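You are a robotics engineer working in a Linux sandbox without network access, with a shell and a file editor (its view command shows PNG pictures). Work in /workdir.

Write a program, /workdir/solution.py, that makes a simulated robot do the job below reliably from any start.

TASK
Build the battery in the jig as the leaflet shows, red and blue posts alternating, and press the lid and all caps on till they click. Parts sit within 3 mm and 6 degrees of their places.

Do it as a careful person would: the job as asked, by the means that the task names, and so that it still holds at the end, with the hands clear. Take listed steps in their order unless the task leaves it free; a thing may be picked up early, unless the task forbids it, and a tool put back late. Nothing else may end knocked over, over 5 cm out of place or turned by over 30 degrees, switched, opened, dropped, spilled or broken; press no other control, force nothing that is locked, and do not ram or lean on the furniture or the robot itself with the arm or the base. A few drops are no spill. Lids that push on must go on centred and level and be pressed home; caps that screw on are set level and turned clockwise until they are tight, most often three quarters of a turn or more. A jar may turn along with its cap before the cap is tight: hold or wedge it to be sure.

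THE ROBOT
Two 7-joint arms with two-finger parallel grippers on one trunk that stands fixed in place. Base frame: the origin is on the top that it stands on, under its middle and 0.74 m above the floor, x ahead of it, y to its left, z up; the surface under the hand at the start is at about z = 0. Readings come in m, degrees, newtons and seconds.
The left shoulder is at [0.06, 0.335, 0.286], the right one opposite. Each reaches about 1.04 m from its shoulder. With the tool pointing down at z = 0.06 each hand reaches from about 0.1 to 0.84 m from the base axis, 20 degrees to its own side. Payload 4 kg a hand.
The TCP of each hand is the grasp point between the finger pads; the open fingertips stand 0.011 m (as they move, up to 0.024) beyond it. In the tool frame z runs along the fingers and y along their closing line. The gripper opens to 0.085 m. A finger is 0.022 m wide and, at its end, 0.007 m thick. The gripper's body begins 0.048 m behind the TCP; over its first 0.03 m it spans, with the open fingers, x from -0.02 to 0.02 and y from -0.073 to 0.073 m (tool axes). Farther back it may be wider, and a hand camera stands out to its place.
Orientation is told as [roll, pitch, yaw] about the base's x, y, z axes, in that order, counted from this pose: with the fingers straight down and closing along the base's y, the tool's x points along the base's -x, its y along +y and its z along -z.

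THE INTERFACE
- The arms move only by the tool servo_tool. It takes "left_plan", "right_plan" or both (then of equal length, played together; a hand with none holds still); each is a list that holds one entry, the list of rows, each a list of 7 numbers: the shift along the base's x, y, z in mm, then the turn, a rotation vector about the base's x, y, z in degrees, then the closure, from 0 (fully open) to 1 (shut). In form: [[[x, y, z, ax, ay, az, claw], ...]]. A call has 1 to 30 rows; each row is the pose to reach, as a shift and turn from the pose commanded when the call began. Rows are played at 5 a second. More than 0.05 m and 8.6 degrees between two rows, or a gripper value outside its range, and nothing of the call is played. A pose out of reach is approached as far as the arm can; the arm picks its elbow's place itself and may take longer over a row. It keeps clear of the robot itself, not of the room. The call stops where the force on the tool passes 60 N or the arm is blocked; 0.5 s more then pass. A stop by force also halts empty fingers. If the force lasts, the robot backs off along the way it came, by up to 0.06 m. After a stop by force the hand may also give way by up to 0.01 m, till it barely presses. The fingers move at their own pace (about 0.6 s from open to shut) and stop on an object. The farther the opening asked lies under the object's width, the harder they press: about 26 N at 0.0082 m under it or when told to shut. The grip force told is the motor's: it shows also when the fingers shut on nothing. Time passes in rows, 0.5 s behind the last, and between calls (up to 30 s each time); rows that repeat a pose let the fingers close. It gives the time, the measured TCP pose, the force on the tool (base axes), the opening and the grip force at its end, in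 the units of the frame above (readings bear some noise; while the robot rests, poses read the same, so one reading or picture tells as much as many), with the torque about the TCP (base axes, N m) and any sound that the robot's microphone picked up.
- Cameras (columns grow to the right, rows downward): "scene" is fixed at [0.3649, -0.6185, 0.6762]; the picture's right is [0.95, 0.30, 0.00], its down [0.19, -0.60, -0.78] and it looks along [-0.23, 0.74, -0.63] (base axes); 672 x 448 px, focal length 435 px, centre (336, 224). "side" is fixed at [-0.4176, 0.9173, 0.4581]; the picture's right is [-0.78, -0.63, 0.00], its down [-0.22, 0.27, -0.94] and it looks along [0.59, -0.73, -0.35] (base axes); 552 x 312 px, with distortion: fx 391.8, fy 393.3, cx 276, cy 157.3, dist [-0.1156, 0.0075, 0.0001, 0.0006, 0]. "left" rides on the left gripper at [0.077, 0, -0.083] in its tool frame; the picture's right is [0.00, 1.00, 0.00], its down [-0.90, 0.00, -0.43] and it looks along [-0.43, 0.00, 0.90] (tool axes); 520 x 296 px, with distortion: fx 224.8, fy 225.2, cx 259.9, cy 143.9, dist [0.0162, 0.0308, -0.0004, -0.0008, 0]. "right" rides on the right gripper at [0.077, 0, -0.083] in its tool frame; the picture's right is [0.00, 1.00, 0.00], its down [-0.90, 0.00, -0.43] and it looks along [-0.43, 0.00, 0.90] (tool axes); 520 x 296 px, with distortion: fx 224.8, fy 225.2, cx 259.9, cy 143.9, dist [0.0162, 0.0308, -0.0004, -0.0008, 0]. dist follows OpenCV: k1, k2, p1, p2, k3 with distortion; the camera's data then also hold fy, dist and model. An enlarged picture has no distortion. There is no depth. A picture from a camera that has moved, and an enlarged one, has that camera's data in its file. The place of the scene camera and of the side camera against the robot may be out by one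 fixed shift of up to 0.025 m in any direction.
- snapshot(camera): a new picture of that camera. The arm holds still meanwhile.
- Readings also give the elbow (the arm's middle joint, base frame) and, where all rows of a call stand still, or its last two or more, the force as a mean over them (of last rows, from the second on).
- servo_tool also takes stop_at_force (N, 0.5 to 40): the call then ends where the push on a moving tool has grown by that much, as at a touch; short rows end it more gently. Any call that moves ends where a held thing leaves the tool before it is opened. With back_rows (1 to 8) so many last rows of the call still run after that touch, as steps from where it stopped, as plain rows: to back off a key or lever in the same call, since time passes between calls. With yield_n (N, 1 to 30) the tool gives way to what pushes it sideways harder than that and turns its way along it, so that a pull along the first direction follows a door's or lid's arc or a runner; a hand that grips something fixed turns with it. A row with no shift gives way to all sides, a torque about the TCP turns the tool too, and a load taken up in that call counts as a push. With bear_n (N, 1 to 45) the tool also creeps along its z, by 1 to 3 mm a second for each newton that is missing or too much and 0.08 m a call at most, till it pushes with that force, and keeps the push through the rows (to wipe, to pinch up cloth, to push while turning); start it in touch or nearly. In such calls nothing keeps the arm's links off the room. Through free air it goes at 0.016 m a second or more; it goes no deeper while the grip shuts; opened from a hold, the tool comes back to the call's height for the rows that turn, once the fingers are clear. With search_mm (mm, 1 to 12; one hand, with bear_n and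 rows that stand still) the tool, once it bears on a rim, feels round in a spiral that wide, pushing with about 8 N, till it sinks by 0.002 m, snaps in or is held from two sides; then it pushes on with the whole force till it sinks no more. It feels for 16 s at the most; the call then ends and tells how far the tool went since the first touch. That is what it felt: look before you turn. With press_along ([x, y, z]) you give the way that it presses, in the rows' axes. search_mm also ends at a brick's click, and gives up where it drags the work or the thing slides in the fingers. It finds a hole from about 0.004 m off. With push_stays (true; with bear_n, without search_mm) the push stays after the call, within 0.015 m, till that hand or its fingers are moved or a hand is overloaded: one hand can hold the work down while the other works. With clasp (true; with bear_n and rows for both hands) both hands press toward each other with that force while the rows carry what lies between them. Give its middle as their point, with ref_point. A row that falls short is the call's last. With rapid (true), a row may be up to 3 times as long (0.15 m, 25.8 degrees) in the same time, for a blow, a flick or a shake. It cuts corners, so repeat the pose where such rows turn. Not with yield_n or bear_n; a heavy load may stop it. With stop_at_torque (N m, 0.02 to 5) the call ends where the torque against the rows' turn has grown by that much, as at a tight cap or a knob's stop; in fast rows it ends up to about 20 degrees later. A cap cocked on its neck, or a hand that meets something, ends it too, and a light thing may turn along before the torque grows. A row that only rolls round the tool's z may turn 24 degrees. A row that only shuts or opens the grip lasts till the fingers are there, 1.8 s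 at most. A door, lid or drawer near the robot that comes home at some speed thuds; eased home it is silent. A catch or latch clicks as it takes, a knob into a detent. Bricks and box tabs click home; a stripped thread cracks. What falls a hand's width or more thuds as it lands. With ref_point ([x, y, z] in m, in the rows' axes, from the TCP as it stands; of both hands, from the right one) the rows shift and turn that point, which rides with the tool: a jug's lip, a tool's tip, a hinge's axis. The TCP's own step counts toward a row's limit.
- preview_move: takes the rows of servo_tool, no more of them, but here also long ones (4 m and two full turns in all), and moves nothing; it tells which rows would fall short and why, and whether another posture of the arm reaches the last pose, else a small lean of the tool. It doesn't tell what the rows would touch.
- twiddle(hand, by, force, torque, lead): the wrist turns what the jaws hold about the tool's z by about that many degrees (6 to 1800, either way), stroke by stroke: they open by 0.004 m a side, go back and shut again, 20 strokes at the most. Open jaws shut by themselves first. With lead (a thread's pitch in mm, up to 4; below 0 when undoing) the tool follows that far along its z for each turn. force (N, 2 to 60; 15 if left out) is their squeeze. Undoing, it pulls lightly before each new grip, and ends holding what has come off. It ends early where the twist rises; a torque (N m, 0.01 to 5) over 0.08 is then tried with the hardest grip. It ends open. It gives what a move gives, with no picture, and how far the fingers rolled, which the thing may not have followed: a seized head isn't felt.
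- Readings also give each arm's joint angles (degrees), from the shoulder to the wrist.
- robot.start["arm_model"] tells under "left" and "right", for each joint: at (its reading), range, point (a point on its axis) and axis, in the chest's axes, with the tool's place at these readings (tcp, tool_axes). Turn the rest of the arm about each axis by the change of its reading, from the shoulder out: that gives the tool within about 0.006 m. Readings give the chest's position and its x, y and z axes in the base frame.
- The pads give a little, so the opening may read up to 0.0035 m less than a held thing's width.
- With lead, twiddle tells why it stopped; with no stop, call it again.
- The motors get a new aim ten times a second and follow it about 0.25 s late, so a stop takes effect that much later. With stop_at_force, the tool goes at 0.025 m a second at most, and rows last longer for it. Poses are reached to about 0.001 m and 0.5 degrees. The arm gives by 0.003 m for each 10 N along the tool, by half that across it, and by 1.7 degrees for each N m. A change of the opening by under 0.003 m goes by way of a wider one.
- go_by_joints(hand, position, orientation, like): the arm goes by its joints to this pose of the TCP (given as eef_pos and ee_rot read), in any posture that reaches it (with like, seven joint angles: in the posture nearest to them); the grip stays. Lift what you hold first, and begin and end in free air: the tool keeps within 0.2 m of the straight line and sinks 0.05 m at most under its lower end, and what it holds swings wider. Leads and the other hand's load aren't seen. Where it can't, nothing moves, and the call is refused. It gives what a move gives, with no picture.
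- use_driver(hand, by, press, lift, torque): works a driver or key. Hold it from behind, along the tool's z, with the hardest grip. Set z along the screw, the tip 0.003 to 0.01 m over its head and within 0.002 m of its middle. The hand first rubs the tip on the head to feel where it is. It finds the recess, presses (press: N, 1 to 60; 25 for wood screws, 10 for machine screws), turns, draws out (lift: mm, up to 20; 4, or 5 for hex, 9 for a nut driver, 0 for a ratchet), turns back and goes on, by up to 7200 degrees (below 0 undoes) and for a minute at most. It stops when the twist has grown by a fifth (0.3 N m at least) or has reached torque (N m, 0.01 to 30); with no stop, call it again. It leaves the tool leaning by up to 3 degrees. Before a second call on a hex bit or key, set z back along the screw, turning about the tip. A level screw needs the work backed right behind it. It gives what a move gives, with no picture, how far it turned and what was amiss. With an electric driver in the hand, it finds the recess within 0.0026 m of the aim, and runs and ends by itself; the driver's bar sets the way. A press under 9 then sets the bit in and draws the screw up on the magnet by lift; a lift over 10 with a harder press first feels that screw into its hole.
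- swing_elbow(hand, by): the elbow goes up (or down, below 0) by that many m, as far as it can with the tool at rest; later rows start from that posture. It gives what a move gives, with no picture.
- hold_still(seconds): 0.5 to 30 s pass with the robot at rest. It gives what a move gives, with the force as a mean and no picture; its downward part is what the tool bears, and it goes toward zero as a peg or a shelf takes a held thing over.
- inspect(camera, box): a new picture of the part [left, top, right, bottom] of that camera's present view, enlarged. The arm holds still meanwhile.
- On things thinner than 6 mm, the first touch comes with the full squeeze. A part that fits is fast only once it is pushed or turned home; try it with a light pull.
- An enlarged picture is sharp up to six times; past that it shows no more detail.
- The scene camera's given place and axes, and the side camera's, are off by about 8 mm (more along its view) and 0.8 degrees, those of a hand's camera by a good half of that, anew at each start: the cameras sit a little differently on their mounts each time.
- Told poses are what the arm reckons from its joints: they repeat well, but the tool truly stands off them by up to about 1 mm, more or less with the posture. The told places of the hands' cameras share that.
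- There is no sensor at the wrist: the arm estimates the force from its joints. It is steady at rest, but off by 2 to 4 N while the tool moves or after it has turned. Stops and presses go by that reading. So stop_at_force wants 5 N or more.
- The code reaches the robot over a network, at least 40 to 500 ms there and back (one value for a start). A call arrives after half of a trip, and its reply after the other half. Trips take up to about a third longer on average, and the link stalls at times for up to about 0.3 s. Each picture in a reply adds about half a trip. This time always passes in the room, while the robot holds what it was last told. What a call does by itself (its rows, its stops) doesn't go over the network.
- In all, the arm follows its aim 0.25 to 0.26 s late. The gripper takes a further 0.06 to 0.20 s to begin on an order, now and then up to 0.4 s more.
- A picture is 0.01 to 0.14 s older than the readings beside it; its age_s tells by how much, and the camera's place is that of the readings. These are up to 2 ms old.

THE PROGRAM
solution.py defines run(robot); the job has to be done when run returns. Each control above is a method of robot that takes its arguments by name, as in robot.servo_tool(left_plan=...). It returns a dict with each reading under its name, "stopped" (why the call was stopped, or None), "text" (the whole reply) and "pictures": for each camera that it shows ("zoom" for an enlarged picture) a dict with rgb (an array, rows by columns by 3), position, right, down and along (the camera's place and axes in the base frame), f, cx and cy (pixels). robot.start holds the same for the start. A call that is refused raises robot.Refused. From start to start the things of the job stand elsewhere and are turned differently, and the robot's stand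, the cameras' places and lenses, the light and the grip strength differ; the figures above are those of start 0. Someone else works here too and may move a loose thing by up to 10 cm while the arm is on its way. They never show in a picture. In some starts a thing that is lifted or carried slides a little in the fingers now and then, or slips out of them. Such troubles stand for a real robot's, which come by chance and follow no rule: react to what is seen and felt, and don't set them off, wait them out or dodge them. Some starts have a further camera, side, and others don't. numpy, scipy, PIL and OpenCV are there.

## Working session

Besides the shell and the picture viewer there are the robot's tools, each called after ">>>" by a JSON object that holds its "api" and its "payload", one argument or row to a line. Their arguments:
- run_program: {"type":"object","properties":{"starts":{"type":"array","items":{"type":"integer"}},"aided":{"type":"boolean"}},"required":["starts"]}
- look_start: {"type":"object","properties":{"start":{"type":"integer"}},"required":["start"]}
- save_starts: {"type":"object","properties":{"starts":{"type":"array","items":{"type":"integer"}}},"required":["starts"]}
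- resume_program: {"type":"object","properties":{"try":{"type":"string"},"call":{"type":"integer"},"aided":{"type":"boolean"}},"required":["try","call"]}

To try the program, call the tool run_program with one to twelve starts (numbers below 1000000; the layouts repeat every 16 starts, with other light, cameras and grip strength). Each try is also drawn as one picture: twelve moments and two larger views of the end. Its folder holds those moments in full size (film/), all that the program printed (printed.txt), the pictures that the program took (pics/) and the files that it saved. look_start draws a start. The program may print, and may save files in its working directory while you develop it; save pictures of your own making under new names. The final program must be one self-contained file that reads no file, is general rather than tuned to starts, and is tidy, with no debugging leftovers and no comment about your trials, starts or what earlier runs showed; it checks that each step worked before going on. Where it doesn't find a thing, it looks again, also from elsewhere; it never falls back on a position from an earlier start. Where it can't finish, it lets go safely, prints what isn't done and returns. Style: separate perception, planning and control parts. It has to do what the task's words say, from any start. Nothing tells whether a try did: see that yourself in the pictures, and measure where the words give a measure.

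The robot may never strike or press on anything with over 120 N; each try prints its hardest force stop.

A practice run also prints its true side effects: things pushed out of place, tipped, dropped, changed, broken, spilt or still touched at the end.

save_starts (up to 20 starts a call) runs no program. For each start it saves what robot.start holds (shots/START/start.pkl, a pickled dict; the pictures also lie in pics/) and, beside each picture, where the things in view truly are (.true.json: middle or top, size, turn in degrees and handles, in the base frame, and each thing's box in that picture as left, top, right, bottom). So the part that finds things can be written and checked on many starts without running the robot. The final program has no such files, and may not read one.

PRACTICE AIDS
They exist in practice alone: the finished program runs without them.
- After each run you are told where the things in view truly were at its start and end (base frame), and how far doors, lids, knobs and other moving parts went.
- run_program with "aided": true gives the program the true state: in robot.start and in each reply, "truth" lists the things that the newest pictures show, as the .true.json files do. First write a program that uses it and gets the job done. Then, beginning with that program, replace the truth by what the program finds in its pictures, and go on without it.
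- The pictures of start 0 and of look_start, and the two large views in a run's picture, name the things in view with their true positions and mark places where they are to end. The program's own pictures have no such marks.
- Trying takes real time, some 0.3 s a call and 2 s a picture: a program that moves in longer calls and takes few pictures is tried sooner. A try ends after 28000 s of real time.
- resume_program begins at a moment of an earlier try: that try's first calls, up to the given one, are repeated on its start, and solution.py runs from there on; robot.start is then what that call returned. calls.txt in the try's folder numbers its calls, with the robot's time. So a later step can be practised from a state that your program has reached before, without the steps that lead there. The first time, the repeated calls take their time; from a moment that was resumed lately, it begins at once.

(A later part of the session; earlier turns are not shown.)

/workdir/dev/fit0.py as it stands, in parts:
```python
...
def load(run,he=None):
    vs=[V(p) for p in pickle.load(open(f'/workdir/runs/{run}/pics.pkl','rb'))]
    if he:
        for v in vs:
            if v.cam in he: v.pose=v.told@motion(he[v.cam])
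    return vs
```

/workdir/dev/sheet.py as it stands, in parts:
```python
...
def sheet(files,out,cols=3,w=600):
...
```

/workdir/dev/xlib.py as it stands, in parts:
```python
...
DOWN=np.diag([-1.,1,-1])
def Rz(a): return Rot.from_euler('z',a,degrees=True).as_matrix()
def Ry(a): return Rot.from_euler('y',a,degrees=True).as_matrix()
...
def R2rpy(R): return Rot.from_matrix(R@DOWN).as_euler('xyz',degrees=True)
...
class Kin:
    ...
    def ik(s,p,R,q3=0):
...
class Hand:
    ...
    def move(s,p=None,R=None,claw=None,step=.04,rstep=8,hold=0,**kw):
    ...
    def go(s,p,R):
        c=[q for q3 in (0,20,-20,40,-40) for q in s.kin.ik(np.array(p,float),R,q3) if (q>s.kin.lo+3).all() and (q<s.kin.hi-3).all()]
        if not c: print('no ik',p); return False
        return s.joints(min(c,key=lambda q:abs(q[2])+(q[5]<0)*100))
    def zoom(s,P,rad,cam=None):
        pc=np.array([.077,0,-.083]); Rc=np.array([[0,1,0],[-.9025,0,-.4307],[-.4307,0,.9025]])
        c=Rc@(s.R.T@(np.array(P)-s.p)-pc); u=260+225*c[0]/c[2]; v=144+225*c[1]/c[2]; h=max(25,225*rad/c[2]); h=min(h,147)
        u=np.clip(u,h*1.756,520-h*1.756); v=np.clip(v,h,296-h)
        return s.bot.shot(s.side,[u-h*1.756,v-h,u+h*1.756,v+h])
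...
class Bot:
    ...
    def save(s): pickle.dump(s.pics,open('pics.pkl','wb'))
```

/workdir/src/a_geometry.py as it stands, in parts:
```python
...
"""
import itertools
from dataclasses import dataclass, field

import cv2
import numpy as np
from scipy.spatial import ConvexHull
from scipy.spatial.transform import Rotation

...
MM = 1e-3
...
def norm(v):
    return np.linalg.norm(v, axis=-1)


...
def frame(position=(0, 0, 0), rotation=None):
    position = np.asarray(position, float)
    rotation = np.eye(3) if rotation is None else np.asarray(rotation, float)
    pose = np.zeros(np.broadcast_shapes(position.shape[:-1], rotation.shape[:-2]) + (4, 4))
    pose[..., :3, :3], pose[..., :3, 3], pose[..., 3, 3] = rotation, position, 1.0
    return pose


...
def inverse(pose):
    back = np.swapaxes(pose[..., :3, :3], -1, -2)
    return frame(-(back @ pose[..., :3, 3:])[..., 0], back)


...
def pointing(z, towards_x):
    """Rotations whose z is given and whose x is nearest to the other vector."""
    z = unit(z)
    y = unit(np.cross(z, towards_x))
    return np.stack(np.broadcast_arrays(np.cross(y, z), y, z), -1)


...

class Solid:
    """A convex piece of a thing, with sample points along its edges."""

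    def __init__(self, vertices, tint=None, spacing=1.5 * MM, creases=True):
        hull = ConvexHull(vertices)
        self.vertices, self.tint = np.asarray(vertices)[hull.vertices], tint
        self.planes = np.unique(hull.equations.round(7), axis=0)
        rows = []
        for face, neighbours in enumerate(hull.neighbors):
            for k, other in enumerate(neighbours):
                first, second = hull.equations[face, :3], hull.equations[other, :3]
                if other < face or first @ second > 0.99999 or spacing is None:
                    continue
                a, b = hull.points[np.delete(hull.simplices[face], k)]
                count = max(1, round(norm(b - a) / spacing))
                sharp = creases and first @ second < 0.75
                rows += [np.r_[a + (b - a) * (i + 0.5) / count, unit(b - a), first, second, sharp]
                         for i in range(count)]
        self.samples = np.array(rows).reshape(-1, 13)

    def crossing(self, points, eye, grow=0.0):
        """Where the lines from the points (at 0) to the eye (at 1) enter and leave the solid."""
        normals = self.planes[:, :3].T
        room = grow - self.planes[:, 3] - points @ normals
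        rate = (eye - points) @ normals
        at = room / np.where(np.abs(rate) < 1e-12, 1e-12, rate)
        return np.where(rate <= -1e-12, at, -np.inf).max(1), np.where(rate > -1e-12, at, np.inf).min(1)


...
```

View /workdir/start0/pics/000_scene.png

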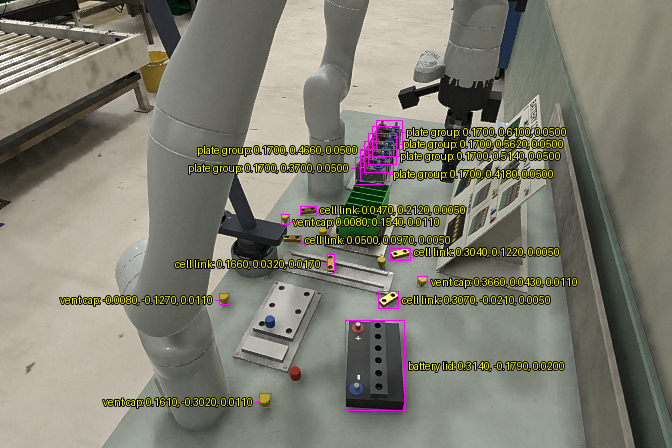

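```bash
cd /workdir && ls shots/3 shots/3/pics && python3 -c "
import json,glob
for s in (3,0):
  seen={}
  for f in glob.glob(f'shots/{s}/pics/*.true.json'):
    d=json.load(open(f))
    th=d['things'] if isinstance(d,dict) else d
    for t in th: seen[(t['name'],tuple(t.get('centre',())))]=t
  for k,t in seen.items(): print(s,{a:b for a,b in t.items() if a not in('box',)})
"; cat dev/sheet.py dev/lg.sh; tail -5 runs/008_start3/calls.txt
```

```text
shots/3:
pics
start.pkl

shots/3/pics:
000_left.json
000_left.png
000_left.true.json
000_right.json
000_right.png
000_right.true.json
000_scene.json
000_scene.png
000_scene.true.json
000_side.json
000_side.png
000_side.true.json
3 {'name': 'plate group', 'centre': [0.17, 0.31, 0.05], 'size': [0.02, 0.079, 0.087], 'yaw': -90.0, 'tilt': 0, 'foot_top_z': [0.006, 0.093]}
3 {'name': 'plate group', 'centre': [0.17, 0.262, 0.05], 'size': [0.02, 0.079, 0.087], 'yaw': -90.0, 'tilt': 0, 'foot_top_z': [0.006, 0.093]}
3 {'name': 'plate group', 'centre': [0.17, 0.214, 0.05], 'size': [0.02, 0.079, 0.087], 'yaw': -90.0, 'tilt': 0, 'foot_top_z': [0.006, 0.093]}
3 {'name': 'plate group', 'centre': [0.17, 0.166, 0.05], 'size': [0.02, 0.079, 0.087], 'yaw': -90.0, 'tilt': 0, 'foot_top_z': [0.006, 0.093]}
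3 {'name': 'plate group', 'centre': [0.17, 0.118, 0.05], 'size': [0.02, 0.079, 0.087], 'yaw': -90.0, 'tilt': 0, 'foot_top_z': [0.006, 0.093]}
3 {'name': 'plate group', 'centre': [0.17, 0.07, 0.05], 'size': [0.02, 0.079, 0.087], 'yaw': -90.0, 'tilt': 0, 'foot_top_z': [0.006, 0.093]}
3 {'name': 'cell link', 'centre': [0.016, -0.223, 0.005], 'size': [0.041, 0.016, 0.01], 'yaw': 172.0, 'tilt': 0, 'foot_top_z': [0.0, 0.01]}
3 {'name': 'cell link', 'centre': [0.154, 0.031, 0.005], 'size': [0.041, 0.016, 0.01], 'yaw': 1.0, 'tilt': 180, 'foot_top_z': [0.0, 0.01]}
3 {'name': 'cell link', 'centre': [0.255, -0.581, 0.005], 'size': [0.041, 0.016, 0.01], 'yaw': -89.0, 'tilt': 0, 'foot_top_z': [0.0, 0.01]}
3 {'name': 'cell link', 'centre': [0.289, 0.054, 0.005], 'size': [0.041, 0.016, 0.01], 'yaw': 147.0, 'tilt': 0, 'foot_top_z': [0.0, 0.01]}
3 {'name': 'cell link', 'centre': [0.101, -0.086, 0.005], 'size': [0.041, 0.016, 0.01], 'yaw': 72.0, 'tilt': 0, 'foot_top_z': [0.0, 0.01]}
3 {'name': 'battery lid', 'centre': [0.371, -0.459, 0.02], 'size': [0.157, 0.094, 0.04], 'yaw': -177.0, 'tilt': 0, 'foot_top_z': [0.0, 0.04]}
3 {'name': 'vent cap', 'centre': [0.179, -0.304, 0.017], 'size': [0.018, 0.018, 0.022], 'yaw': -3.0, 'tilt': 0, 'foot_top_z': [0.006, 0.028]}
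3 {'name': 'vent cap', 'centre': [0.086, -0.193, 0.011], 'size': [0.018, 0.018, 0.022], 'yaw': -81.0, 'tilt': 0, 'foot_top_z': [0.0, 0.022]}
3 {'name': 'vent cap', 'centre': [0.019, -0.566, 0.011], 'size': [0.018, 0.018, 0.022], 'yaw': -28.0, 'tilt': 0, 'foot_top_z': [0.0, 0.022]}
3 {'name': 'vent cap', 'centre': [0.09, -0.152, 0.011], 'size': [0.018, 0.018, 0.022], 'yaw': -127.0, 'tilt': 180, 'foot_top_z': [0.0, 0.022]}
0 {'name': 'plate group', 'centre': [0.17, 0.61, 0.05], 'size': [0.02, 0.079, 0.087], 'yaw': -90.0, 'tilt': 0, 'foot_top_z': [0.006, 0.093]}
0 {'name': 'plate group', 'centre': [0.17, 0.562, 0.05], 'size': [0.02, 0.079, 0.087], 'yaw': -90.0, 'tilt': 0, 'foot_top_z': [0.006, 0.093]}
0 {'name': 'plate group', 'centre': [0.17, 0.514, 0.05], 'size': [0.02, 0.079, 0.087], 'yaw': -90.0, 'tilt': 0, 'foot_top_z': [0.006, 0.093]}
0 {'name': 'plate group', 'centre': [0.17, 0.466, 0.05], 'size': [0.02, 0.079, 0.087], 'yaw': -90.0, 'tilt': 0, 'foot_top_z': [0.006, 0.093]}
0 {'name': 'plate group', 'centre': [0.17, 0.418, 0.05], 'size': [0.02, 0.079, 0.087], 'yaw': -90.0, 'tilt': 0, 'foot_top_z': [0.006, 0.093]}
0 {'name': 'plate group', 'centre': [0.17, 0.37, 0.05], 'size': [0.02, 0.079, 0.087], 'yaw': -90.0, 'tilt': 0, 'foot_top_z': [0.006, 0.093]}
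0 {'name': 'cell link', 'centre': [0.304, 0.122, 0.005], 'size': [0.041, 0.016, 0.01], 'yaw': 37.0, 'tilt': 0, 'foot_top_z': [0.0, 0.01]}
0 {'name': 'cell link', 'centre': [0.307, -0.021, 0.005], 'size': [0.041, 0.016, 0.01], 'yaw': -125.0, 'tilt': 0, 'foot_top_z': [0.0, 0.01]}
0 {'name': 'cell link', 'centre': [0.047, 0.212, 0.005], 'size': [0.041, 0.016, 0.01], 'yaw': -150.0, 'tilt': 0, 'foot_top_z': [0.0, 0.01]}
0 {'name': 'cell link', 'centre': [0.05, 0.097, 0.005], 'size': [0.041, 0.016, 0.01], 'yaw': -166.0, 'tilt': 0, 'foot_top_z': [0.0, 0.01]}
0 {'name': 'cell link', 'centre': [0.166, 0.032, 0.017], 'size': [0.041, 0.016, 0.01], 'yaw': 108.0, 'tilt': 16, 'foot_top_z': [0.006, 0.028]}
0 {'name': 'battery lid', 'centre': [0.314, -0.179, 0.02], 'size': [0.157, 0.094, 0.04], 'yaw': -76.0, 'tilt': 0, 'foot_top_z': [0.0, 0.04]}
0 {'name': 'vent cap', 'centre': [0.008, 0.154, 0.011], 'size': [0.018, 0.018, 0.022], 'yaw': 88.0, 'tilt': 0, 'foot_top_z': [0.0, 0.022]}
0 {'name': 'vent cap', 'centre': [0.161, -0.302, 0.011], 'size': [0.018, 0.018, 0.022], 'yaw': 94.0, 'tilt': 0, 'foot_top_z': [0.0, 0.022]}
0 {'name': 'vent cap', 'centre': [-0.008, -0.127, 0.011], 'size': [0.018, 0.018, 0.022], 'yaw': 141.0, 'tilt': 0, 'foot_top_z': [0.0, 0.022]}
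0 {'name': 'vent cap', 'centre': [0.366, 0.043, 0.011], 'size': [0.018, 0.018, 0.022], 'yaw': 80.0, 'tilt': 0, 'foot_top_z': [0.0, 0.022]}
import sys,cv2,glob,numpy as np,os
def sheet(files,out,cols=3,w=600):
    ims=[]
    for f in files:
        im=cv2.imread(f) if isinstance(f,str) else f
        h=int(w*296/520); s=min(w/im.shape[1],h/im.shape[0]); im=cv2.resize(im,None,fx=s,fy=s,interpolation=cv2.INTER_AREA if s<1 else cv2.INTER_CUBIC)
        c=np.zeros((h+2,w+2,3),np.uint8); c[:im.shape[0],:im.shape[1]]=im[:h+2,:w+2]
        if isinstance(f,str): cv2.putText(c,os.path.basename(f)[:-4],(4,14),0,.45,(255,0,255),1)
        ims.append(c)
    while len(ims)%cols: ims.append(ims[0]*0)
    cv2.imwrite(out,np.vstack([np.hstack(ims[i:i+cols]) for i in range(0,len(ims),cols)]))
if __name__=='__main__':
    d=sys.argv[1]; a=int(sys.argv[2]); b=int(sys.argv[3]); cols=int(sys.argv[4]) if len(sys.argv)>4 else 3; w=int(sys.argv[5]) if len(sys.argv)>5 else 520
    f=sorted([x for x in glob.glob(d+'/pics/*.png') if not os.path.basename(x).startswith('000')],key=lambda x:int(os.path.basename(x).split('_')[0]))
    print(len(f)); sheet(f[a:b],sys.argv[6] if len(sys.argv)>6 else '/workdir/dev/a.png',cols,w)
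d=$(ls -d /workdir/runs/*_start* | tail -1); echo $d; grep -v "^joints\|^   dq" $d/log.txt | sed 's/ rt=[0-9.]*//; s/ er=.* F=/ F=/; s/  */ /g; s/None \[\]//; s/^move right//; s/the commanded pose is now the measured one/CMD=MEAS/g' | sed "s/\['stopped in.*//" | cut -c1-${1:-400}
118 187.7 s servo_tool
119 188.8 s servo_tool
120 189.9 s servo_tool
121 190.1 s snapshot
122 190.5 s inspect
```

```bash
cd /workdir && sed -n 40,75p runs/008_start3/calls.txt | tr '\n' ';'; cat > solution.py <<'E'
import sys; sys.path.insert(0,'/workdir/dev')
from xlib import *
def tip(w): return (-32.7+np.sqrt(57.05**2-(w*500-5.1)**2))*1e-3
def cl(w): return 1-w/.085
def run(robot):
    sys.stdout=open('log.txt','w',buffering=1)
    robot.start=robot.hold_still(seconds=.5)
    b=Bot(robot); L,R=b.L,b.R
    def truth(name):
        r=robot.snapshot(camera='scene'); T=r['truth']; T=T['things'] if isinstance(T,dict) else T
        print('TRUTH',[(t['centre'],t['yaw'],t['tilt'],t['foot_top_z']) for t in T if t['name']==name]); return [t for t in T if t['name']==name]
    def inhand(tag,rad,dz=.02): b.tag=tag; R.zoom(R.p+R.R[:,2]*dz,rad)
    def press(n,lim=45):
        for i in range(n):
            R.move(R.cp+[0,0,-.001])
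            if R.F[2]>lim: break
    C=np.array(truth('battery lid')[0]['centre'])*[1,1,0]+[0,0,.078]
    hole=lambda i:C+[.006,(2.5-i)*.0246,.0388]
    O=Rz(-90)@DOWN
    # upright vent, pressed in the grip
    P=np.array([.179,-.304,.017])
    R.move(P+[0,0,.2],O,claw=cl(.03)); R.move(P+[0,0,.06]); inhand('pre',.03,.06)
    R.move(P+[0,0,.001+tip(.018)]); R.move(claw=1,hold=1); R.move(P+[0,0,.2]); inhand('venthand',.025)
    R.move(hole(0)+[0,0,.1]); R.move(hole(0)+[0,0,.017+tip(.018)]); inhand('hover',.04,.03); truth('vent cap')
    R.move(hole(0)+[0,0,-.004+tip(.018)],step=.002,stop_at_force=6); truth('vent cap'); press(12,35); inhand('pressed',.03); truth('vent cap')
    R.move(R.p+[0,0,.0005]); R.move(claw=cl(.03)); R.move(R.cp+[0,0,.05]); truth('vent cap')
    # second vent, gripped with a 45 degree lean, pressed with shut fingertips
    P=np.array([.086,-.193,.011]); O2=Rz(-90)@Rz(-30)@Ry(0)@DOWN
    R.move([.25,-.15,.22]);
    P=np.array([.019,-.566,.011]); O2=Rz(-135)@Ry(30)@DOWN
    for O2 in [Rz(y)@Ry(t)@DOWN for t in (40,-40) for y in (-180,-135,-90,135,90,0,45,-45)]:
        if R.kin.ik(P-O2[:,2]*.016,O2) and R.kin.ik(P-O2[:,2]*.016+[0,0,.1],O2) and O2[2,0]>0: break
    print(R2rpy(O2))
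    G=P+[0,0,.007]-O2[:,2]*.018
    R.go(G+[0,0,.1],O2); R.move(G+[0,0,.03]); inhand('pre',.03,.04); R.move(G); R.move(claw=1,hold=1); R.move(G+[0,0,.2]); inhand('venthand',.025)
    az=np.degrees(np.arctan2(O2[1,2],O2[0,2])); O3=Rz(90-az)@O2
    G=hole(2)+[0,0,.001+.007]-O3[:,2]*.018
    R.go(G+[0,0,.1],O3); R.move(G+[0,0,.015]); inhand('hover',.04,.03); t=truth('vent cap')
    R.move(G+[0,0,-.003],step=.002,stop_at_force=6); truth('vent cap'); inhand('pressed',.03)
    R.move(claw=cl(.03)); R.move(R.cp+[0,0,.05]); truth('vent cap')
    O4=Rz(90)@Ry(0)@DOWN
    if O4[:,1]@O3[:,1]<0: O4=Rz(-90)@DOWN
    R.move(hole(2)+[0,0,.06],O4,claw=1); R.move(hole(2)+[0,0,.008+tip(0)],step=.002,stop_at_force=6); truth('vent cap'); press(14); truth('vent cap')
    R.move(R.cp+[0,0,.06],claw=0); b.tag='ventson'; R.zoom(hole(1),.06); truth('vent cap'); truth('battery lid')
    b.save()
E
```

```text
40 91.8 s servo_tool;41 93.0 s hold_still;42 93.2 s inspect;43 93.5 s snapshot;44 94.9 s servo_tool;45 95.8 s servo_tool;46 96.0 s inspect;47 100.5 s servo_tool;48 101.7 s hold_still;49 102.8 s servo_tool;50 104.1 s servo_tool;51 104.3 s snapshot;52 107.5 s servo_tool;53 107.7 s inspect;54 109.1 s servo_tool;55 110.6 s servo_tool;56 112.1 s servo_tool;57 113.2 s hold_still;58 113.5 s inspect;59 115.5 s servo_tool;60 116.4 s servo_tool;61 116.6 s inspect;62 119.8 s servo_tool;63 121.3 s servo_tool;64 122.6 s servo_tool;65 122.8 s snapshot;66 124.4 s servo_tool;67 125.7 s servo_tool;68 125.9 s inspect;69 129.8 s servo_tool;70 131.1 s servo_tool;71 132.6 s servo_tool;72 133.8 s hold_still;73 134.0 s inspect;74 137.2 s servo_tool;75 138.3 s servo_tool;
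```

>>> {"api": "resume_program", "payload": {
  "try": "008_start3",
  "call": 122,
  "aided": true
}}

```text
start 3: the program ran to its end; ended at 271 s after 72 calls; force stops 0; side effects: nb vent2 on the floor; picture: runs/009_start3/film.png
truly, at the start (base frame, m): plate group middle [0.17, 0.31, 0.05], turned -90.0 degrees; plate group middle [0.17, 0.262, 0.05], turned -90.0 degrees; plate group middle [0.17, 0.214, 0.05], turned -90.0 degrees; plate group middle [0.17, 0.166, 0.05], turned -90.0 degrees; plate group middle [0.17, 0.118, 0.05], turned -90.0 degrees; plate group middle [0.17, 0.07, 0.05], turned -90.0 degrees; cell link middle [0.016, -0.223, 0.005], turned 172.0 degrees; cell link middle [0.154, 0.031, 0.005], turned 1.0 degrees; cell link middle [0.255, -0.581, 0.005], turned -89.0 degrees; cell link middle [0.289, 0.054, 0.005], turned 147.0 degrees; cell link middle [0.101, -0.086, 0.005], turned 72.0 degrees; battery lid middle [0.371, -0.459, 0.02], turned -177.0 degrees; vent cap middle [0.179, -0.304, 0.017], turned -3.0 degrees; vent cap middle [0.086, -0.193, 0.011], turned -81.0 degrees; vent cap middle [0.019, -0.566, 0.011], turned -28.0 degrees; vent cap middle [0.09, -0.152, 0.011], turned -127.0 degrees
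truly, at the end (base frame, m): plate group middle [0.17, 0.31, 0.05], turned -90.0 degrees; plate group middle [0.17, 0.262, 0.05], turned -90.0 degrees; plate group middle [0.17, 0.214, 0.05], turned -90.0 degrees; plate group middle [0.17, 0.166, 0.05], turned -90.0 degrees; plate group middle [0.2, -0.062, 0.056], turned -90.0 degrees; plate group middle [0.201, -0.038, 0.056], turned -90.0 degrees; cell link middle [0.016, -0.223, 0.005], turned 172.0 degrees; cell link middle [0.154, 0.031, 0.005], turned 1.0 degrees; cell link middle [0.255, -0.581, 0.005], turned -89.0 degrees; cell link middle [0.289, 0.054, 0.005], turned 147.0 degrees; cell link middle [0.101, -0.086, 0.005], turned 72.0 degrees; battery lid middle [0.201, -0.099, 0.097], turned -90.0 degrees; vent cap middle [0.179, -0.304, 0.017], turned -3.0 degrees; vent cap middle [0.086, -0.193, 0.011], turned -81.0 degrees; vent cap middle [-0.327, -0.437, -0.729], turned -73.0 degrees; vent cap middle [0.09, -0.152, 0.011], turned -127.0 degrees
```

```bash
cd /workdir && bash dev/lg.sh 330
```

```text
/workdir/runs/009_start3
TRUTH [([0.201, -0.099, 0.097], -90.0, 0, [0.078, 0.117])]
 t=196.1 p=[ 0.179 -0.3043 0.216 ] e=[ 0. -0.3 -1. ] F=[-1. -0.7 -1.9] w=0.0297 g=0.1 
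 t=197.0 p=[ 0.1796 -0.3041 0.1888] e=[ 0.6 -0.1 111.8] F=[-0.4 0. 0.1] w=0.0297 g=0.0 None ['right hand out of reach, approached as far as the arm can: row 1 (row 1: joint 4 at its end (1 is at the shoulder); short by 0.007 m and 0.0 degrees)']
 t=198.4 p=[ 0.1796 -0.3041 0.1877] e=[ 0.6 -0.1 145.5] F=[-1.7 1.8 -0.2] w=0.0297 g=0.1 None ['right hand out of reach, approached as far as the arm can: row 1 (row 1: joint 4 at its end (1 is at the shoulder); short by 0.033 m and 0.0 degrees)']
 t=199.7 p=[ 0.1797 -0.304 0.1877] e=[ 0.7 0. 145.5] F=[-1.5 1.5 -0.1] w=0.0 g=25.3 
 t=201.4 p=[ 0.1797 -0.3046 0.3627] e=[ 0.7 -0.6 145.7] F=[-1.2 -0.9 -2. ] w=0.0 g=25.3 
 t=203.8 p=[ 0.2074 -0.0371 0.3624] e=[ 0.4 0.4 145.6] F=[-0.5 -0.4 -0.2] w=0.0 g=25.3 
 t=204.9 p=[ 0.2076 -0.0372 0.3033] e=[ 0.6 0.3 145.3] F=[ 0.6 -0.6 -1.1] w=0.0 g=24.3 
TRUTH [([0.179, -0.304, 0.017], -3.0, 0, [0.006, 0.028]), ([0.086, -0.193, 0.011], -81.0, 0, [0.0, 0.022]), ([0.019, -0.566, 0.011], -28.0, 0, [0.0, 0.022]), ([0.09, -0.152, 0.011], -127.0, 180, [0.0, 0.022])]
 t=208.4 p=[ 0.208 -0.0381 0.2827] e=[ 1. -0.6 145.7] F=[-2.6 -0.3 1.3] w=0.0 g=25.1 
TRUTH [([0.179, -0.304, 0.017], -3.0, 0, [0.006, 0.028]), ([0.086, -0.193, 0.011], -81.0, 0, [0.0, 0.022]), ([0.019, -0.566, 0.011], -28.0, 0, [0.0, 0.022]), ([0.09, -0.152, 0.011], -127.0, 180, [0.0, 0.022])]
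 t=209.6 p=[ 0.2079 -0.0377 0.2817] e=[ 0.9 -0.2 145.7] F=[-2.5 -0.8 0.6] w=0.0 g=24.9 
 t=210.5 p=[ 0.2081 -0.0378 0.2806] e=[ 1.1 -0.3 145.6] F=[-1.8 -0.1 1.8] w=0.0 g=25.0 
 t=211.4 p=[ 0.2081 -0.0378 0.2797] e=[ 1.1 -0.3 145.7] F=[-1.9 0.5 2.1] w=0.0 g=25.3 
 t=212.3 p=[ 0.2081 -0.038 0.2786] e=[ 1.1 -0.5 145.6] F=[-2.2 0.3 1.6] w=0.0 g=25.1 
 t=213.2 p=[ 0.2079 -0.0378 0.2776] e=[ 0.9 -0.3 145.6] F=[-3.4 0.1 1.2] w=0.0 g=26.0 
 t=214.1 p=[ 0.2081 -0.0377 0.2765] e=[ 1.1 -0.2 145.5] F=[-3.4 -0.5 0.8] w=0.0 g=24.9 
 t=214.9 p=[ 0.208 -0.038 0.2753] e=[ 1. -0.5 145.3] F=[-2.9 -0.3 0.5] w=0.0 g=25.3 
 t=215.8 p=[ 0.2081 -0.0379 0.2742] e=[ 1.1 -0.4 145.2] F=[-2.9 -0.4 0.5] w=0.0 g=24.6 
 t=216.8 p=[ 0.2078 -0.038 0.2735] e=[ 0.8 -0.5 145.5] F=[-3.1 -0.7 0.8] w=0.0 g=24.6 
 t=217.7 p=[ 0.208 -0.0379 0.2722] e=[ 1. -0.4 145.2] F=[-2.7 -0.4 0.8] w=0.0 g=25.0 
 t=218.6 p=[ 0.208 -0.0378 0.2723] e=[ 1. -0.3 146.3] F=[-3. 0.2 0.6] w=0.0 g=25.3 
 t=219.5 p=[ 0.2081 -0.0379 0.2706] e=[ 1.1 -0.4 145.6] F=[-2.5 0. 0.6] w=0.0 g=25.0 
TRUTH [([0.179, -0.304, 0.017], -3.0, 0, [0.006, 0.028]), ([0.086, -0.193, 0.011], -81.0, 0, [0.0, 0.022]), ([0.019, -0.566, 0.011], -28.0, 0, [0.0, 0.022]), ([0.09, -0.152, 0.011], -127.0, 180, [0.0, 0.022])]
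 t=221.6 p=[ 0.2083 -0.0378 0.417 ] e=[ 0.2 0.1 145.9] F=[-1.1 0.8 -1.6] w=0.0 g=24.9 
 t=222.9 p=[ 0.2097 -0.0378 0.4168] e=[ 1.6 0.1 145.7] F=[-1.8 1.1 -1.4] w=0.0299 g=0.1 
 t=224.0 p=[ 0.2085 -0.0386 0.4674] e=[ 0.4 -0.7 146.3] F=[-3.1 0.4 -2.9] w=0.0299 g=0.0 
TRUTH [([0.179, -0.304, 0.017], -3.0, 0, [0.006, 0.028]), ([0.086, -0.193, 0.011], -81.0, 0, [0.0, 0.022]), ([0.019, -0.566, 0.011], -28.0, 0, [0.0, 0.022]), ([0.09, -0.152, 0.011], -127.0, 180, [0.0, 0.022])]
 t=225.8 p=[ 0.2503 -0.1507 0.3659] e=[ 0.3 -0.7 145.9] F=[-2.1 0.6 0.1] w=0.0299 g=0.1 
[ 0. 40. -180.]
 t=235.1 p=[ 0.0076 -0.5659 0.062 ] e=[0.2 0.1 0.2] F=[ 2.1 -0.2 -1.4] w=0.0299 g=0.2 
 t=236.2 p=[ 0.0077 -0.5656 0.0313] e=[ 0.3 0.4 -0.5] F=[ 0.7 -0.7 -1.2] w=0.0299 g=0.0 
 t=237.7 p=[ 0.0074 -0.5657 0.0312] e=[-0. 0.3 -0.6] F=[ 1.1 -0.6 -1.7] w=0.018 g=30.5 
 t=239.5 p=[ 0.0071 -0.5657 0.2323] e=[-0.3 0.3 0.5] F=[ 0.3 0.7 -3. ] w=0.018 g=30.7 
no ik [ 0.207 -0.0983 0.2386]
 t=241.2 p=[ 0.0607 -0.442 0.211 ] e=[-146.3 -343.7 57.4] F=[-0.7 -2.9 -2.8] w=0.018 g=31.0 None ["right hand out of reach, approached as far as the arm can: row 4 (row 4: the arm would meet the robot's body; short by 0.022 m and 0.0 degrees)"]
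TRUTH [([0.179, -0.304, 0.017], -3.0, 0, [0.006, 0.028]), ([0.086, -0.193, 0.011], -81.0, 0, [0.0, 0.022]), ([0.072, -0.443, 0.191], -28.0, 0, [0.18, 0.202]), ([0.09, -0.152, 0.011], -127.0, 180, [0.0, 0.022])]
 t=244.6 p=[ 0.0605 -0.4424 0.193 ] e=[-146.5 -344.1 57.4] F=[2. 1.2 0. ] w=0.018 g=30.8 
TRUTH [([0.179, -0.304, 0.017], -3.0, 0, [0.006, 0.028]), ([0.086, -0.193, 0.011], -81.0, 0, [0.0, 0.022]), ([0.072, -0.443, 0.173], -28.0, 0, [0.162, 0.184]), ([0.09, -0.152, 0.011], -127.0, 180, [0.0, 0.022])]
 t=246.3 p=[ 0.0604 -0.4424 0.1931] e=[-146.6 -344.1 57.5] F=[2.4 1.2 0.4] w=0.0304 g=0.0 None ['heard: thud']
 t=247.9 p=[ 0.0599 -0.4423 0.2429] e=[-147.1 -344. 57.3] F=[2.8 2.2 0.7] w=0.0304 g=0.0 None ['heard: thud, thud']
TRUTH [([0.179, -0.304, 0.017], -3.0, 0, [0.006, 0.028]), ([0.086, -0.193, 0.011], -81.0, 0, [0.0, 0.022]), ([-0.327, -0.437, -0.729], -73.0, 180, [-0.74, -0.718]), ([0.09, -0.152, 0.011], -127.0, 180, [0.0, 0.022])]
 t=250.7 p=[ 0.0598 -0.4355 0.2378] e=[-147.2 -348.8 61. ] F=[1.1 2. 1.7] w=0.0 g=21.6 None ["right hand out of reach, approached as far as the arm can: row 9 (row 9: the arm would meet the robot's body; short by 0.001 m and 7.0 degrees)"]
 t=255.8 p=[ 0.0604 -0.4354 0.2175] e=[-146.6 -348.7 68.6] F=[-1.7 1.1 0.5] w=0.0 g=21.8 None ["right hand out of reach, approached as far as the arm can: row 12 (row 12: the arm would meet the robot's body; short by 0.004 m and 0.0 degrees)"]
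TRUTH [([0.179, -0.304, 0.017], -3.0, 0, [0.006, 0.028]), ([-0.327, -0.437, -0.729], -73.0, 180, [-0.74, -0.718]), ([0.09, -0.152, 0.011], -127.0, 180, [0.0, 0.022]), ([0.021, -0.477, 0.011], 29.0, 0, [0.0, 0.022])]
 t=257.0 p=[ 0.0604 -0.4354 0.2175] e=[-146.6 -348.7 69.6] F=[-1.5 1.1 1. ] w=0.0 g=21.8 
 t=257.9 p=[ 0.0604 -0.4354 0.2175] e=[-146.6 -348.7 70.6] F=[-1.7 1. 0.8] w=0.0 g=22.1 
 t=258.8 p=[ 0.0604 -0.4354 0.2175] e=[-146.6 -348.7 71.6] F=[-1.4 1. 0.7] w=0.0 g=22.1 
 t=259.7 p=[ 0.0604 -0.4354 0.2175] e=[-146.6 -348.7 72.6] F=[-1.4 1.2 0.7] w=0.0 g=21.4 
 t=260.6 p=[ 0.0604 -0.4354 0.2175] e=[-146.6 -348.7 73.6] F=[-1.7 1.2 0.7] w=0.0 g=21.5 
 t=261.6 p=[ 0.0604 -0.4354 0.2175] e=[-146.6 -348.7 74.6] F=[-1.6 1. 0.8] w=0.0 g=22.0 
 t=262.4 p=[ 0.0604 -0.4354 0.2175] e=[-146.6 -348.7 75.6] F=[-1.7 0.9 0.8] w=0.0 g=21.8 
 t=263.5 p=[ 0.0604 -0.4354 0.2175] e=[-146.6 -348.7 76.6] F=[-1.4 1.2 0.9] w=0.0 g=21.8 
 t=264.4 p=[ 0.0604 -0.4354 0.2175] e=[-146.6 -348.7 77.6] F=[-1.4 1.1 0.9] w=0.0 g=21.8 
 t=265.3 p=[ 0.0604 -0.4354 0.2175] e=[-146.6 -348.7 78.6] F=[-1.5 1.2 1. ] w=0.0 g=21.9 
 t=266.2 p=[ 0.0604 -0.4354 0.2175] e=[-146.6 -348.7 79.6] F=[-1.4 1.4 0.7] w=0.0 g=22.6 
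 t=267.1 p=[ 0.0604 -0.4354 0.2175] e=[-146.6 -348.7 80.6] F=[-1.4 1.1 0.7] w=0.0 g=22.5 
 t=268.0 p=[ 0.0604 -0.4354 0.2175] e=[-146.6 -348.7 81.6] F=[-1.6 1.1 0.7] w=0.0 g=22.1 
 t=268.9 p=[ 0.0604 -0.4354 0.2175] e=[-146.6 -348.7 82.6] F=[-1.5 1. 0.7] w=0.0 g=21.3 
TRUTH [([0.179, -0.304, 0.017], -3.0, 0, [0.006, 0.028]), ([-0.327, -0.437, -0.729], -73.0, 180, [-0.74, -0.718]), ([0.09, -0.152, 0.011], -127.0, 180, [0.0, 0.022]), ([0.021, -0.477, 0.011], 29.0, 0, [0.0, 0.022])]
 t=270.3 p=[ 0.0604 -0.4354 0.2781] e=[-146.6 -348.7 83.2] F=[-1.2 0.2 0. ] w=0.0851 g=0.0 
TRUTH [([0.179, -0.304, 0.017], -3.0, 0, [0.006, 0.028]), ([0.086, -0.193, 0.011], -81.0, 0, [0.0, 0.022]), ([-0.327, -0.437, -0.729], -73.0, 180, [-0.74, -0.718]), ([0.09, -0.152, 0.011], -127.0, 180, [0.0, 0.022])]
TRUTH [([0.201, -0.099, 0.097], -90.0, 0, [0.078, 0.117])]
```

```bash
cd /workdir
python3 - <<'E'
import pickle,numpy as np,cv2,sys
sys.path.insert(0,'dev')
np.set_printoptions(precision=3,suppress=True,linewidth=200)
ims=[]
for s in range(16):
    r=pickle.load(open(f'shots/{s}/start.pkl','rb'))
    print(s,*[(np.array(r[h+'_eef_pos']),np.round(r[h+'_ee_rot']).astype(int),np.round(r[h+'_joint angles']).astype(int)) for h in('left','right')].__repr__().replace('array','').split())
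    ims.append(cv2.resize(r['pictures']['scene']['rgb'][...,::-1],(420,280),interpolation=cv2.INTER_AREA))
cv2.imwrite('dev/a.png',np.vstack([np.hstack(ims[i:i+4]) for i in range(0,16,4)]))
print(r.keys()); print(r['arm_model']['left']); print({k:v for k,v in r['pictures']['left'].items() if k!='rgb'})
E
```

```text
0 [(([0.413, 0.505, 0.366]), ([0, 0, 0]), ([ 5, 12, 41, 84, -8, 86, -144])), (([0.375, 0.03 , 0.314]), ([0, 0, 0]), ([ 48, 24, -1, 75, 0, 81, 131]))]
1 [(([0.467, 0.277, 0.37 ]), ([0, 0, 0]), ([-36, 26, -70, 78, 25, 92, 149])), (([ 0.435, -0.147, 0.346]), ([0, 0, 0]), ([ -3, 19, -42, 81, 13, 84, 142]))]
2 [(([0.403, 0.455, 0.315]), ([0, 0, 0]), ([ 0, 8, 23, 97, -3, 76, -156])), (([0.37 , 0.068, 0.378]), ([0, 0, 0]), ([ 55, 27, 5, 58, -2, 95, 130]))]
3 [(([ 0.459, -0.037, 0.379]), ([0, 0, 0]), ([ 44, 33, 3, 47, -2, 99, 138])), (([ 0.442, -0.604, 0.274]), ([0, 0, 0]), ([ -22, 24, 21, 83, -9, 74, -136]))]
4 [(([0.382, 0.54 , 0.328]), ([0, 0, 0]), ([ -10, 11, 29, 92, -5, 79, -141])), (([0.375, 0.027, 0.358]), ([0, 0, 0]), ([ 48, 23, -1, 68, 0, 89, 131]))]
5 [(([ 0.543, -0.019, 0.317]), ([0, 0, 0]), ([ 33, 43, -9, 42, 6, 96, 142])), (([ 0.442, -0.574, 0.318]), ([0, 0, 0]), ([ -14, 21, 28, 81, -10, 81, -138]))]
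6 [(([ 0.456, -0.057, 0.378]), ([0, 0, 0]), ([ 46, 36, 4, 43, -2, 101, 137])), (([ 0.367, -0.569, 0.339]), ([0, 0, 0]), ([ -23, 11, 19, 89, -4, 81, -138]))]
7 [(([ 0.454, -0.073, 0.378]), ([0, 0, 0]), ([ 47, 38, 4, 40, -3, 103, 136])), (([ 0.062, -0.677, 0.316]), ([0, 0, 0]), ([-83, 6, 7, 99, -1, 76, -89]))]
8 [(([0.401, 0.581, 0.357]), ([0, 0, 0]), ([ -18, 16, 25, 80, -6, 86, -137])), (([0.376, 0.002, 0.287]), ([0, 0, 0]), ([ 46, 22, 0, 83, 0, 75, 134]))]
9 [(([ 0.458, -0.037, 0.378]), ([0, 0, 0]), ([ 37, 34, -14, 47, 8, 99, 133])), (([ 0.39 , -0.491, 0.346]), ([0, 0, 0]), ([ 2, 8, 34, 92, -4, 82, -148]))]
10 [(([ 0.458, -0.047, 0.378]), ([0, 0, 0]), ([ 45, 34, 3, 46, -2, 100, 138])), (([ 0.454, -0.6 , 0.306]), ([0, 0, 0]), ([ -15, 25, 30, 78, -12, 81, -135]))]
11 [(([0.465, 0.574, 0.311]), ([0, 0, 0]), ([ -8, 25, 36, 78, -14, 82, -136])), (([0.376, 0.013, 0.323]), ([0, 0, 0]), ([ 48, 22, 2, 77, -1, 82, 134]))]
12 [(([ 0.457, -0.056, 0.378]), ([0, 0, 0]), ([ 45, 36, 4, 44, -2, 101, 137])), (([ 0.416, -0.467, 0.319]), ([0, 0, 0]), ([ 18, 12, 49, 94, -10, 78, -148]))]
13 [(([0.451, 0.089, 0.28 ]), ([0, 0, 0]), ([ 13, 25, -28, 83, 12, 75, 138])), (([ 0.37 , -0.273, 0.359]), ([0, 0, 0]), ([115, -28, 72, 98, 27, 91, 135]))]
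14 [(([0.542, 0.043, 0.29 ]), ([0, 0, 0]), ([ 21, 38, -22, 58, 13, 86, 141])), (([ 0.432, -0.33 , 0.301]), ([0, 0, 0]), ([-54, 40, -94, 95, 39, 89, 137]))]
15 [(([ 0.453, -0.081, 0.285]), ([0, 0, 0]), ([ 42, 38, -9, 57, 6, 85, 130])), (([ 0.418, -0.515, 0.278]), ([0, 0, 0]), ([ 0, 16, 36, 96, -10, 71, -142]))]
dict_keys(['stopped', 'text', 'time', 'left_eef_pos', 'left_ee_rot', 'left_ft_force', 'left_torque', 'left_grip_width', 'left_grasp_force', 'left_joint angles', 'left_elbow', 'right_eef_pos', 'right_ee_rot', 'right_ft_force', 'right_torque', 'right_grip_width', 'right_grasp_force', 'right_joint angles', 'right_elbow', 'chest position', 'chest axes', 'pictures', 'arm_model'])
{'at': [41.83, 37.8, -9.43, 57.19, 5.77, 85.33, 130.2], 'range': [[-175.0, 175.0], [-126.0, 126.0], [-175.0, 175.0], [2.0, 145.0], [-175.0, 175.0], [-117.0, 117.0], [-175.0, 175.0]], 'point': [[0.06, 0.33, -0.1283], [0.0636, 0.334, 0.0], [0.1639, 0.2528, 0.1663], [0.2552, 0.1626, 0.3331], [0.3846, -0.0001, 0.3171], [0.4527, -0.0808, 0.3086], [0.4526, -0.0811, 0.1411]], 'axis': [[0.0, 0.0, -1.0], [0.6669, 0.7452, 0.0], [0.4568, -0.4088, 0.7901], [0.7543, 0.6488, -0.1005], [0.6438, -0.761, -0.0801], [0.7634, 0.6459, -0.0002], [0.0007, -0.0011, -1.0]], 'slides': [False, False, False, False, False, False, False], 'tcp': [0.4527, -0.0813, -0.0009], 'tool_axes': [[-1.0, -0.0007, -0.0007], [-0.0007, 1.0, -0.0011], [0.0007, -0.0011, -1.0]]}
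{'position': array([ 0.376, -0.081,  0.368]), 'right': array([-0.003,  1.   , -0.003]), 'down': array([0.902, 0.004, 0.432]), 'along': array([ 0.432, -0.002, -0.902]), 'f': 224.8, 'cx': 259.9, 'cy': 143.9, 'fy': 225.2, 'dist': array([ 0.016,  0.031, -0.   , -0.001,  0.   ]), 'model': 'radial', 'age_s': 0.018}
```

View /workdir/dev/a.png

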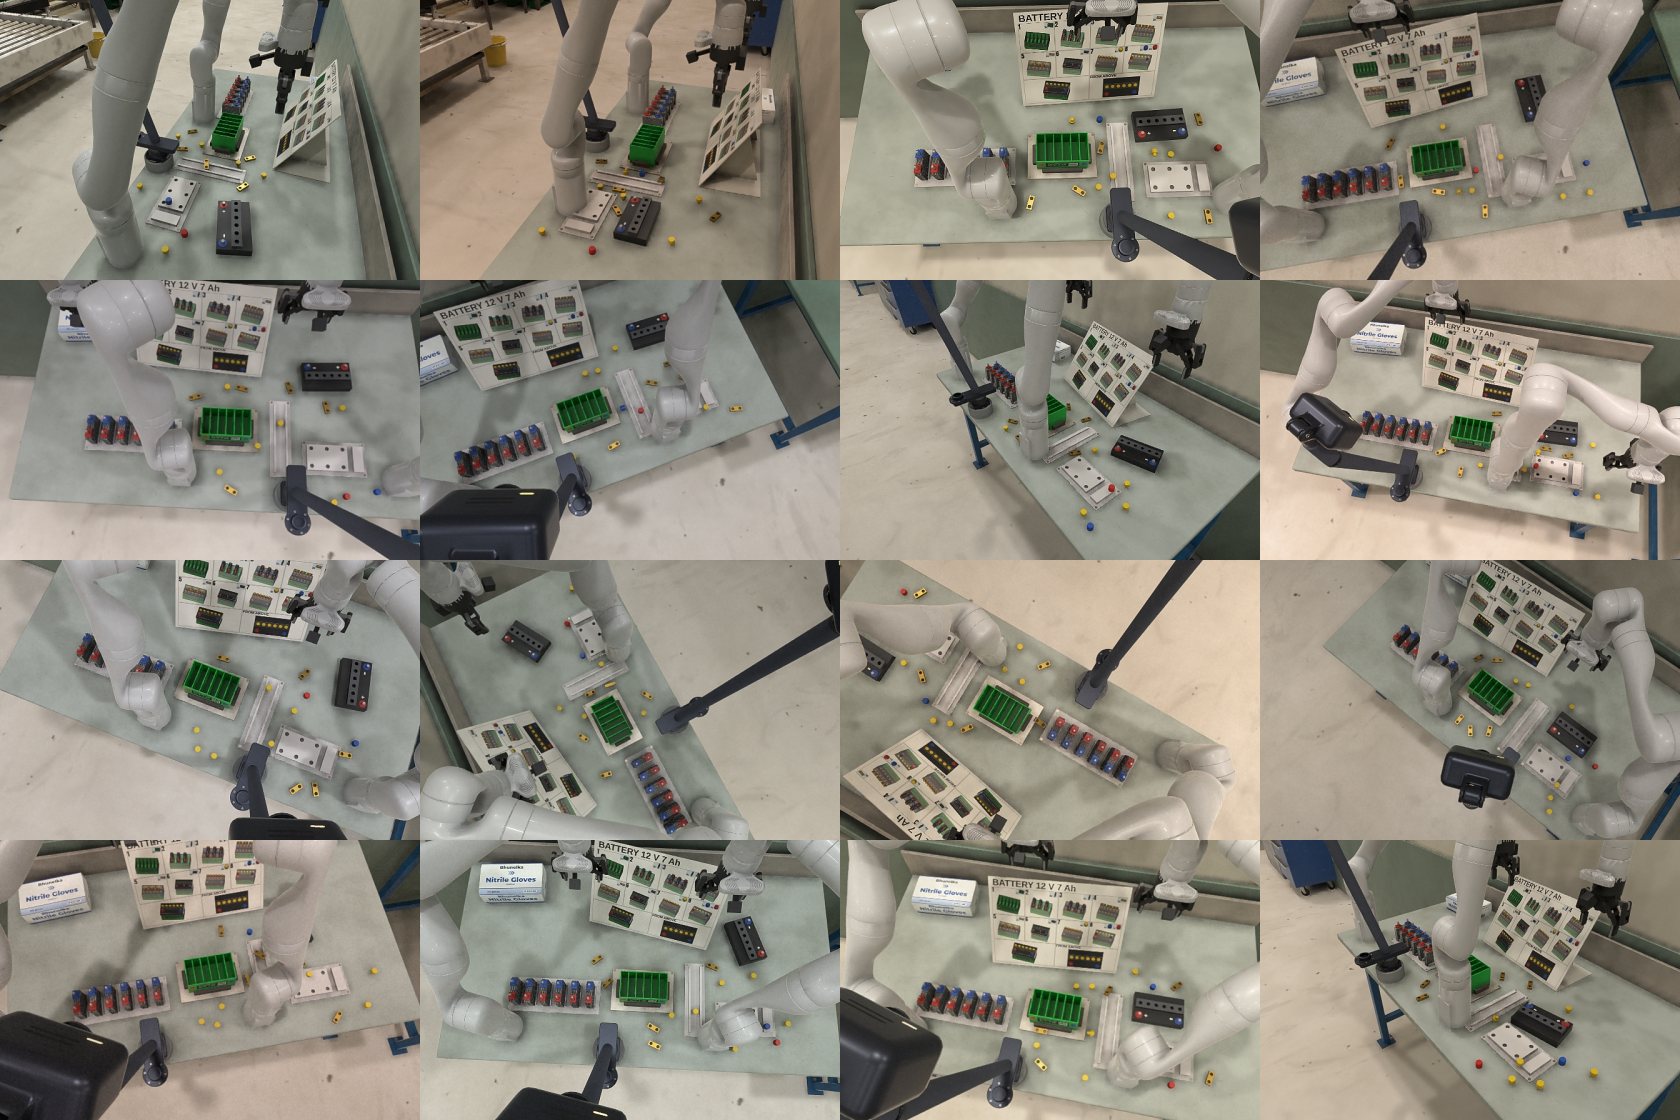

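```bash
cd /workdir && df -h . | tail -1 && du -sh runs && ls runs/009_start3/pics | head -5 && cat runs/009_start3/pics/$(ls runs/009_start3/pics | grep zoom | grep json | head -1) | head -c 600; python3 - <<'E'
s=open('/workdir/src/a_geometry.py').read()
s=s.replace("import itertools\nfrom dataclasses import dataclass, field\n","import functools\nimport itertools\nfrom dataclasses import dataclass, field\n")
s=s.replace("from scipy.spatial import ConvexHull\n","from scipy.sparse.csgraph import dijkstra\nfrom scipy.spatial import ConvexHull\n")
new='''def box(x, y, z, skin=0.0):
    """A box with a rounded skin, from its extents in mm: its pose, then a row of half sizes and the skin."""
    ends = np.stack(np.broadcast_arrays(*x, *y, *z, -skin, skin), -1) * MM
    low, high = ends[..., 0::2], ends[..., 1::2]
    return np.concatenate([frame((low + high)[..., :3] / 2), np.abs(high - low)[..., None, :] / 2], -2)


def rod(a, b, radius):
    """The box that is a round rod from a to b."""
    way = np.asarray(b, float) - a
    sizes = np.stack(np.broadcast_arrays(0.0, 0.0, norm(way) / 2, radius), -1)
    pose = frame(a + way / 2, pointing(way, np.eye(3)[np.abs(way).argmin(-1)]))
    return np.concatenate([pose, sizes[..., None, :]], -2)


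def together(*boxes):
    return np.stack(np.broadcast_arrays(*boxes), -3)


def placed(pose, boxes):
    poses = pose[..., None, :, :] @ boxes[..., :4, :]
    return np.concatenate([poses, np.broadcast_to(boxes[..., 4:, :], poses.shape[:-2] + (1, 4))], -2)


def bounds(boxes):
    reach = (np.abs(boxes[..., :3, :3]) * boxes[..., 4:, :3]).sum(-1) + boxes[..., 4, 3:]
    return boxes[..., :3, 3] - reach, boxes[..., :3, 3] + reach


def box_gaps(a, b):
    """The distances between pairs of boxes, by separating axes; below zero they overlap."""
    relative = inverse(b[:, :4]) @ a[:, :4]
    axes, middle = relative[:, :3, :3], relative[:, None, :3, 3]
    rows, half_a, half_b = np.swapaxes(axes, 1, 2), a[:, 4:, :3], b[:, 4:, :3]
    on_a = middle
    for _ in range(4):
        on_b = np.clip(on_a, -half_b, half_b)
        on_a = middle + np.clip((on_b - middle) @ axes, -half_a, half_a) @ rows
    crossed = [rows @ np.cross(np.eye(3), axis) for axis in np.eye(3)]
    tried = np.concatenate([np.broadcast_to(np.eye(3), rows.shape), rows, *crossed, on_a - on_b], 1) + 1e-9
    apart = np.abs(np.einsum('pkj,pj->pk', tried, middle[:, 0]))
    apart -= np.einsum('pkj,pj->pk', np.abs(tried), half_b[:, 0])
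    apart -= np.einsum('pkj,pj->pk', np.abs(tried @ axes), half_a[:, 0])
    return (apart / np.sqrt(np.einsum('pkj,pkj->pk', tried, tried))).max(1) - a[:, 4, 3] - b[:, 4, 3]


def gaps(movers, still, far):
    """For each set of moving boxes the least distance to the still ones, counted up to far."""
    least = np.full(len(movers), far)
    if len(movers) and len(still):
        (low, high), (still_low, still_high) = bounds(movers), bounds(still)
        near = True
        for axis in range(3):
            near &= low[..., axis, None] - far < still_high[:, axis]
            near &= high[..., axis, None] + far > still_low[:, axis]
        pairs = np.argwhere(near)
        for first in range(0, len(pairs), 4000):
            n, k, m = pairs[first:first + 4000].T
            np.minimum.at(least, n, box_gaps(movers[n, k], still[m]))
    return least


class Solid:'''
s=s.replace("class Solid:",new)
open('/workdir/src/a_geometry.py','w').write(s)
E
python3 - <<'E'
import sys; sys.path.insert(0,'/workdir/dev')
from fit0 import *
he=pickle.load(open('/workdir/dev/he006.pkl','rb'))
vs=load('006_start2',he if isinstance(he,dict) else he[0])
print([(i,v.p['tag']) for i,v in enumerate(vs)])
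sel=[v for v in vs if v.p['tag'] in('captray','linktray','rack','mast')]
sheet([v.rgb[...,::-1] for v in sel][:16],'/workdir/dev/a.png',4,420)
E
```

```text
/dev/vda        252G  1.7G   80G   3% /
242M	runs
145_zoom.json
145_zoom.png
147_scene.json
147_scene.png
150_zoom.json
{"position": [0.2074, -0.0225, 0.2813], "right": [1.0, 0.0005, -0.0008], "down": [0.0008, -0.9043, 0.4269], "along": [-0.0006, -0.4269, -0.9043], "f": 349.7, "cx": 268.7, "cy": 171.1, "age_s": 0.123}[(0, 'case'), (1, 'case'), (2, 'case'), (3, 'case'), (4, 'case'), (5, 'case'), (6, 'case'), (7, 'case'), (8, 'ventdown'), (9, 'ventdown'), (10, 'ventdown'), (11, 'blue'), (12, 'blue'), (13, 'blue'), (14, 'linktray'), (15, 'linktray'), (16, 'lid'), (17, 'lid'), (18, 'lid'), (19, 'lid'), (20, 'lid'), (21, 'lidpost'), (22, 'lidpost'), (23, 'ventlying'), (24, 'captray'), (25, 'captray'), (26, 'link'), (27, 'link'), (28, 'link'), (29, 'link'), (30, 'mast'), (31, 'mast'), (32, 'mast'), (33, 'group'), (34, 'group'), (35, 'group'), (36, 'group'), (37, 'group'), (38, 'group'), (39, 'group'), (40, 'grouptop'), (41, 'grouptop'), (42, 'grouptop'), (43, 'grouptop'), (44, 'rack'), (45, 'rack'), (46, 'case'), (47, 'case'), (48, 'case'), (49, 'case'), (50, 'case'), (51, 'gripper'), (52, 'gripper'), (53, 'gripper'), (54, 'gripper'), (55, 'gripper'), (56, 'gripper'), (57, 'gripper'), (58, 'gripper'), (59, 'gripper')]
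```

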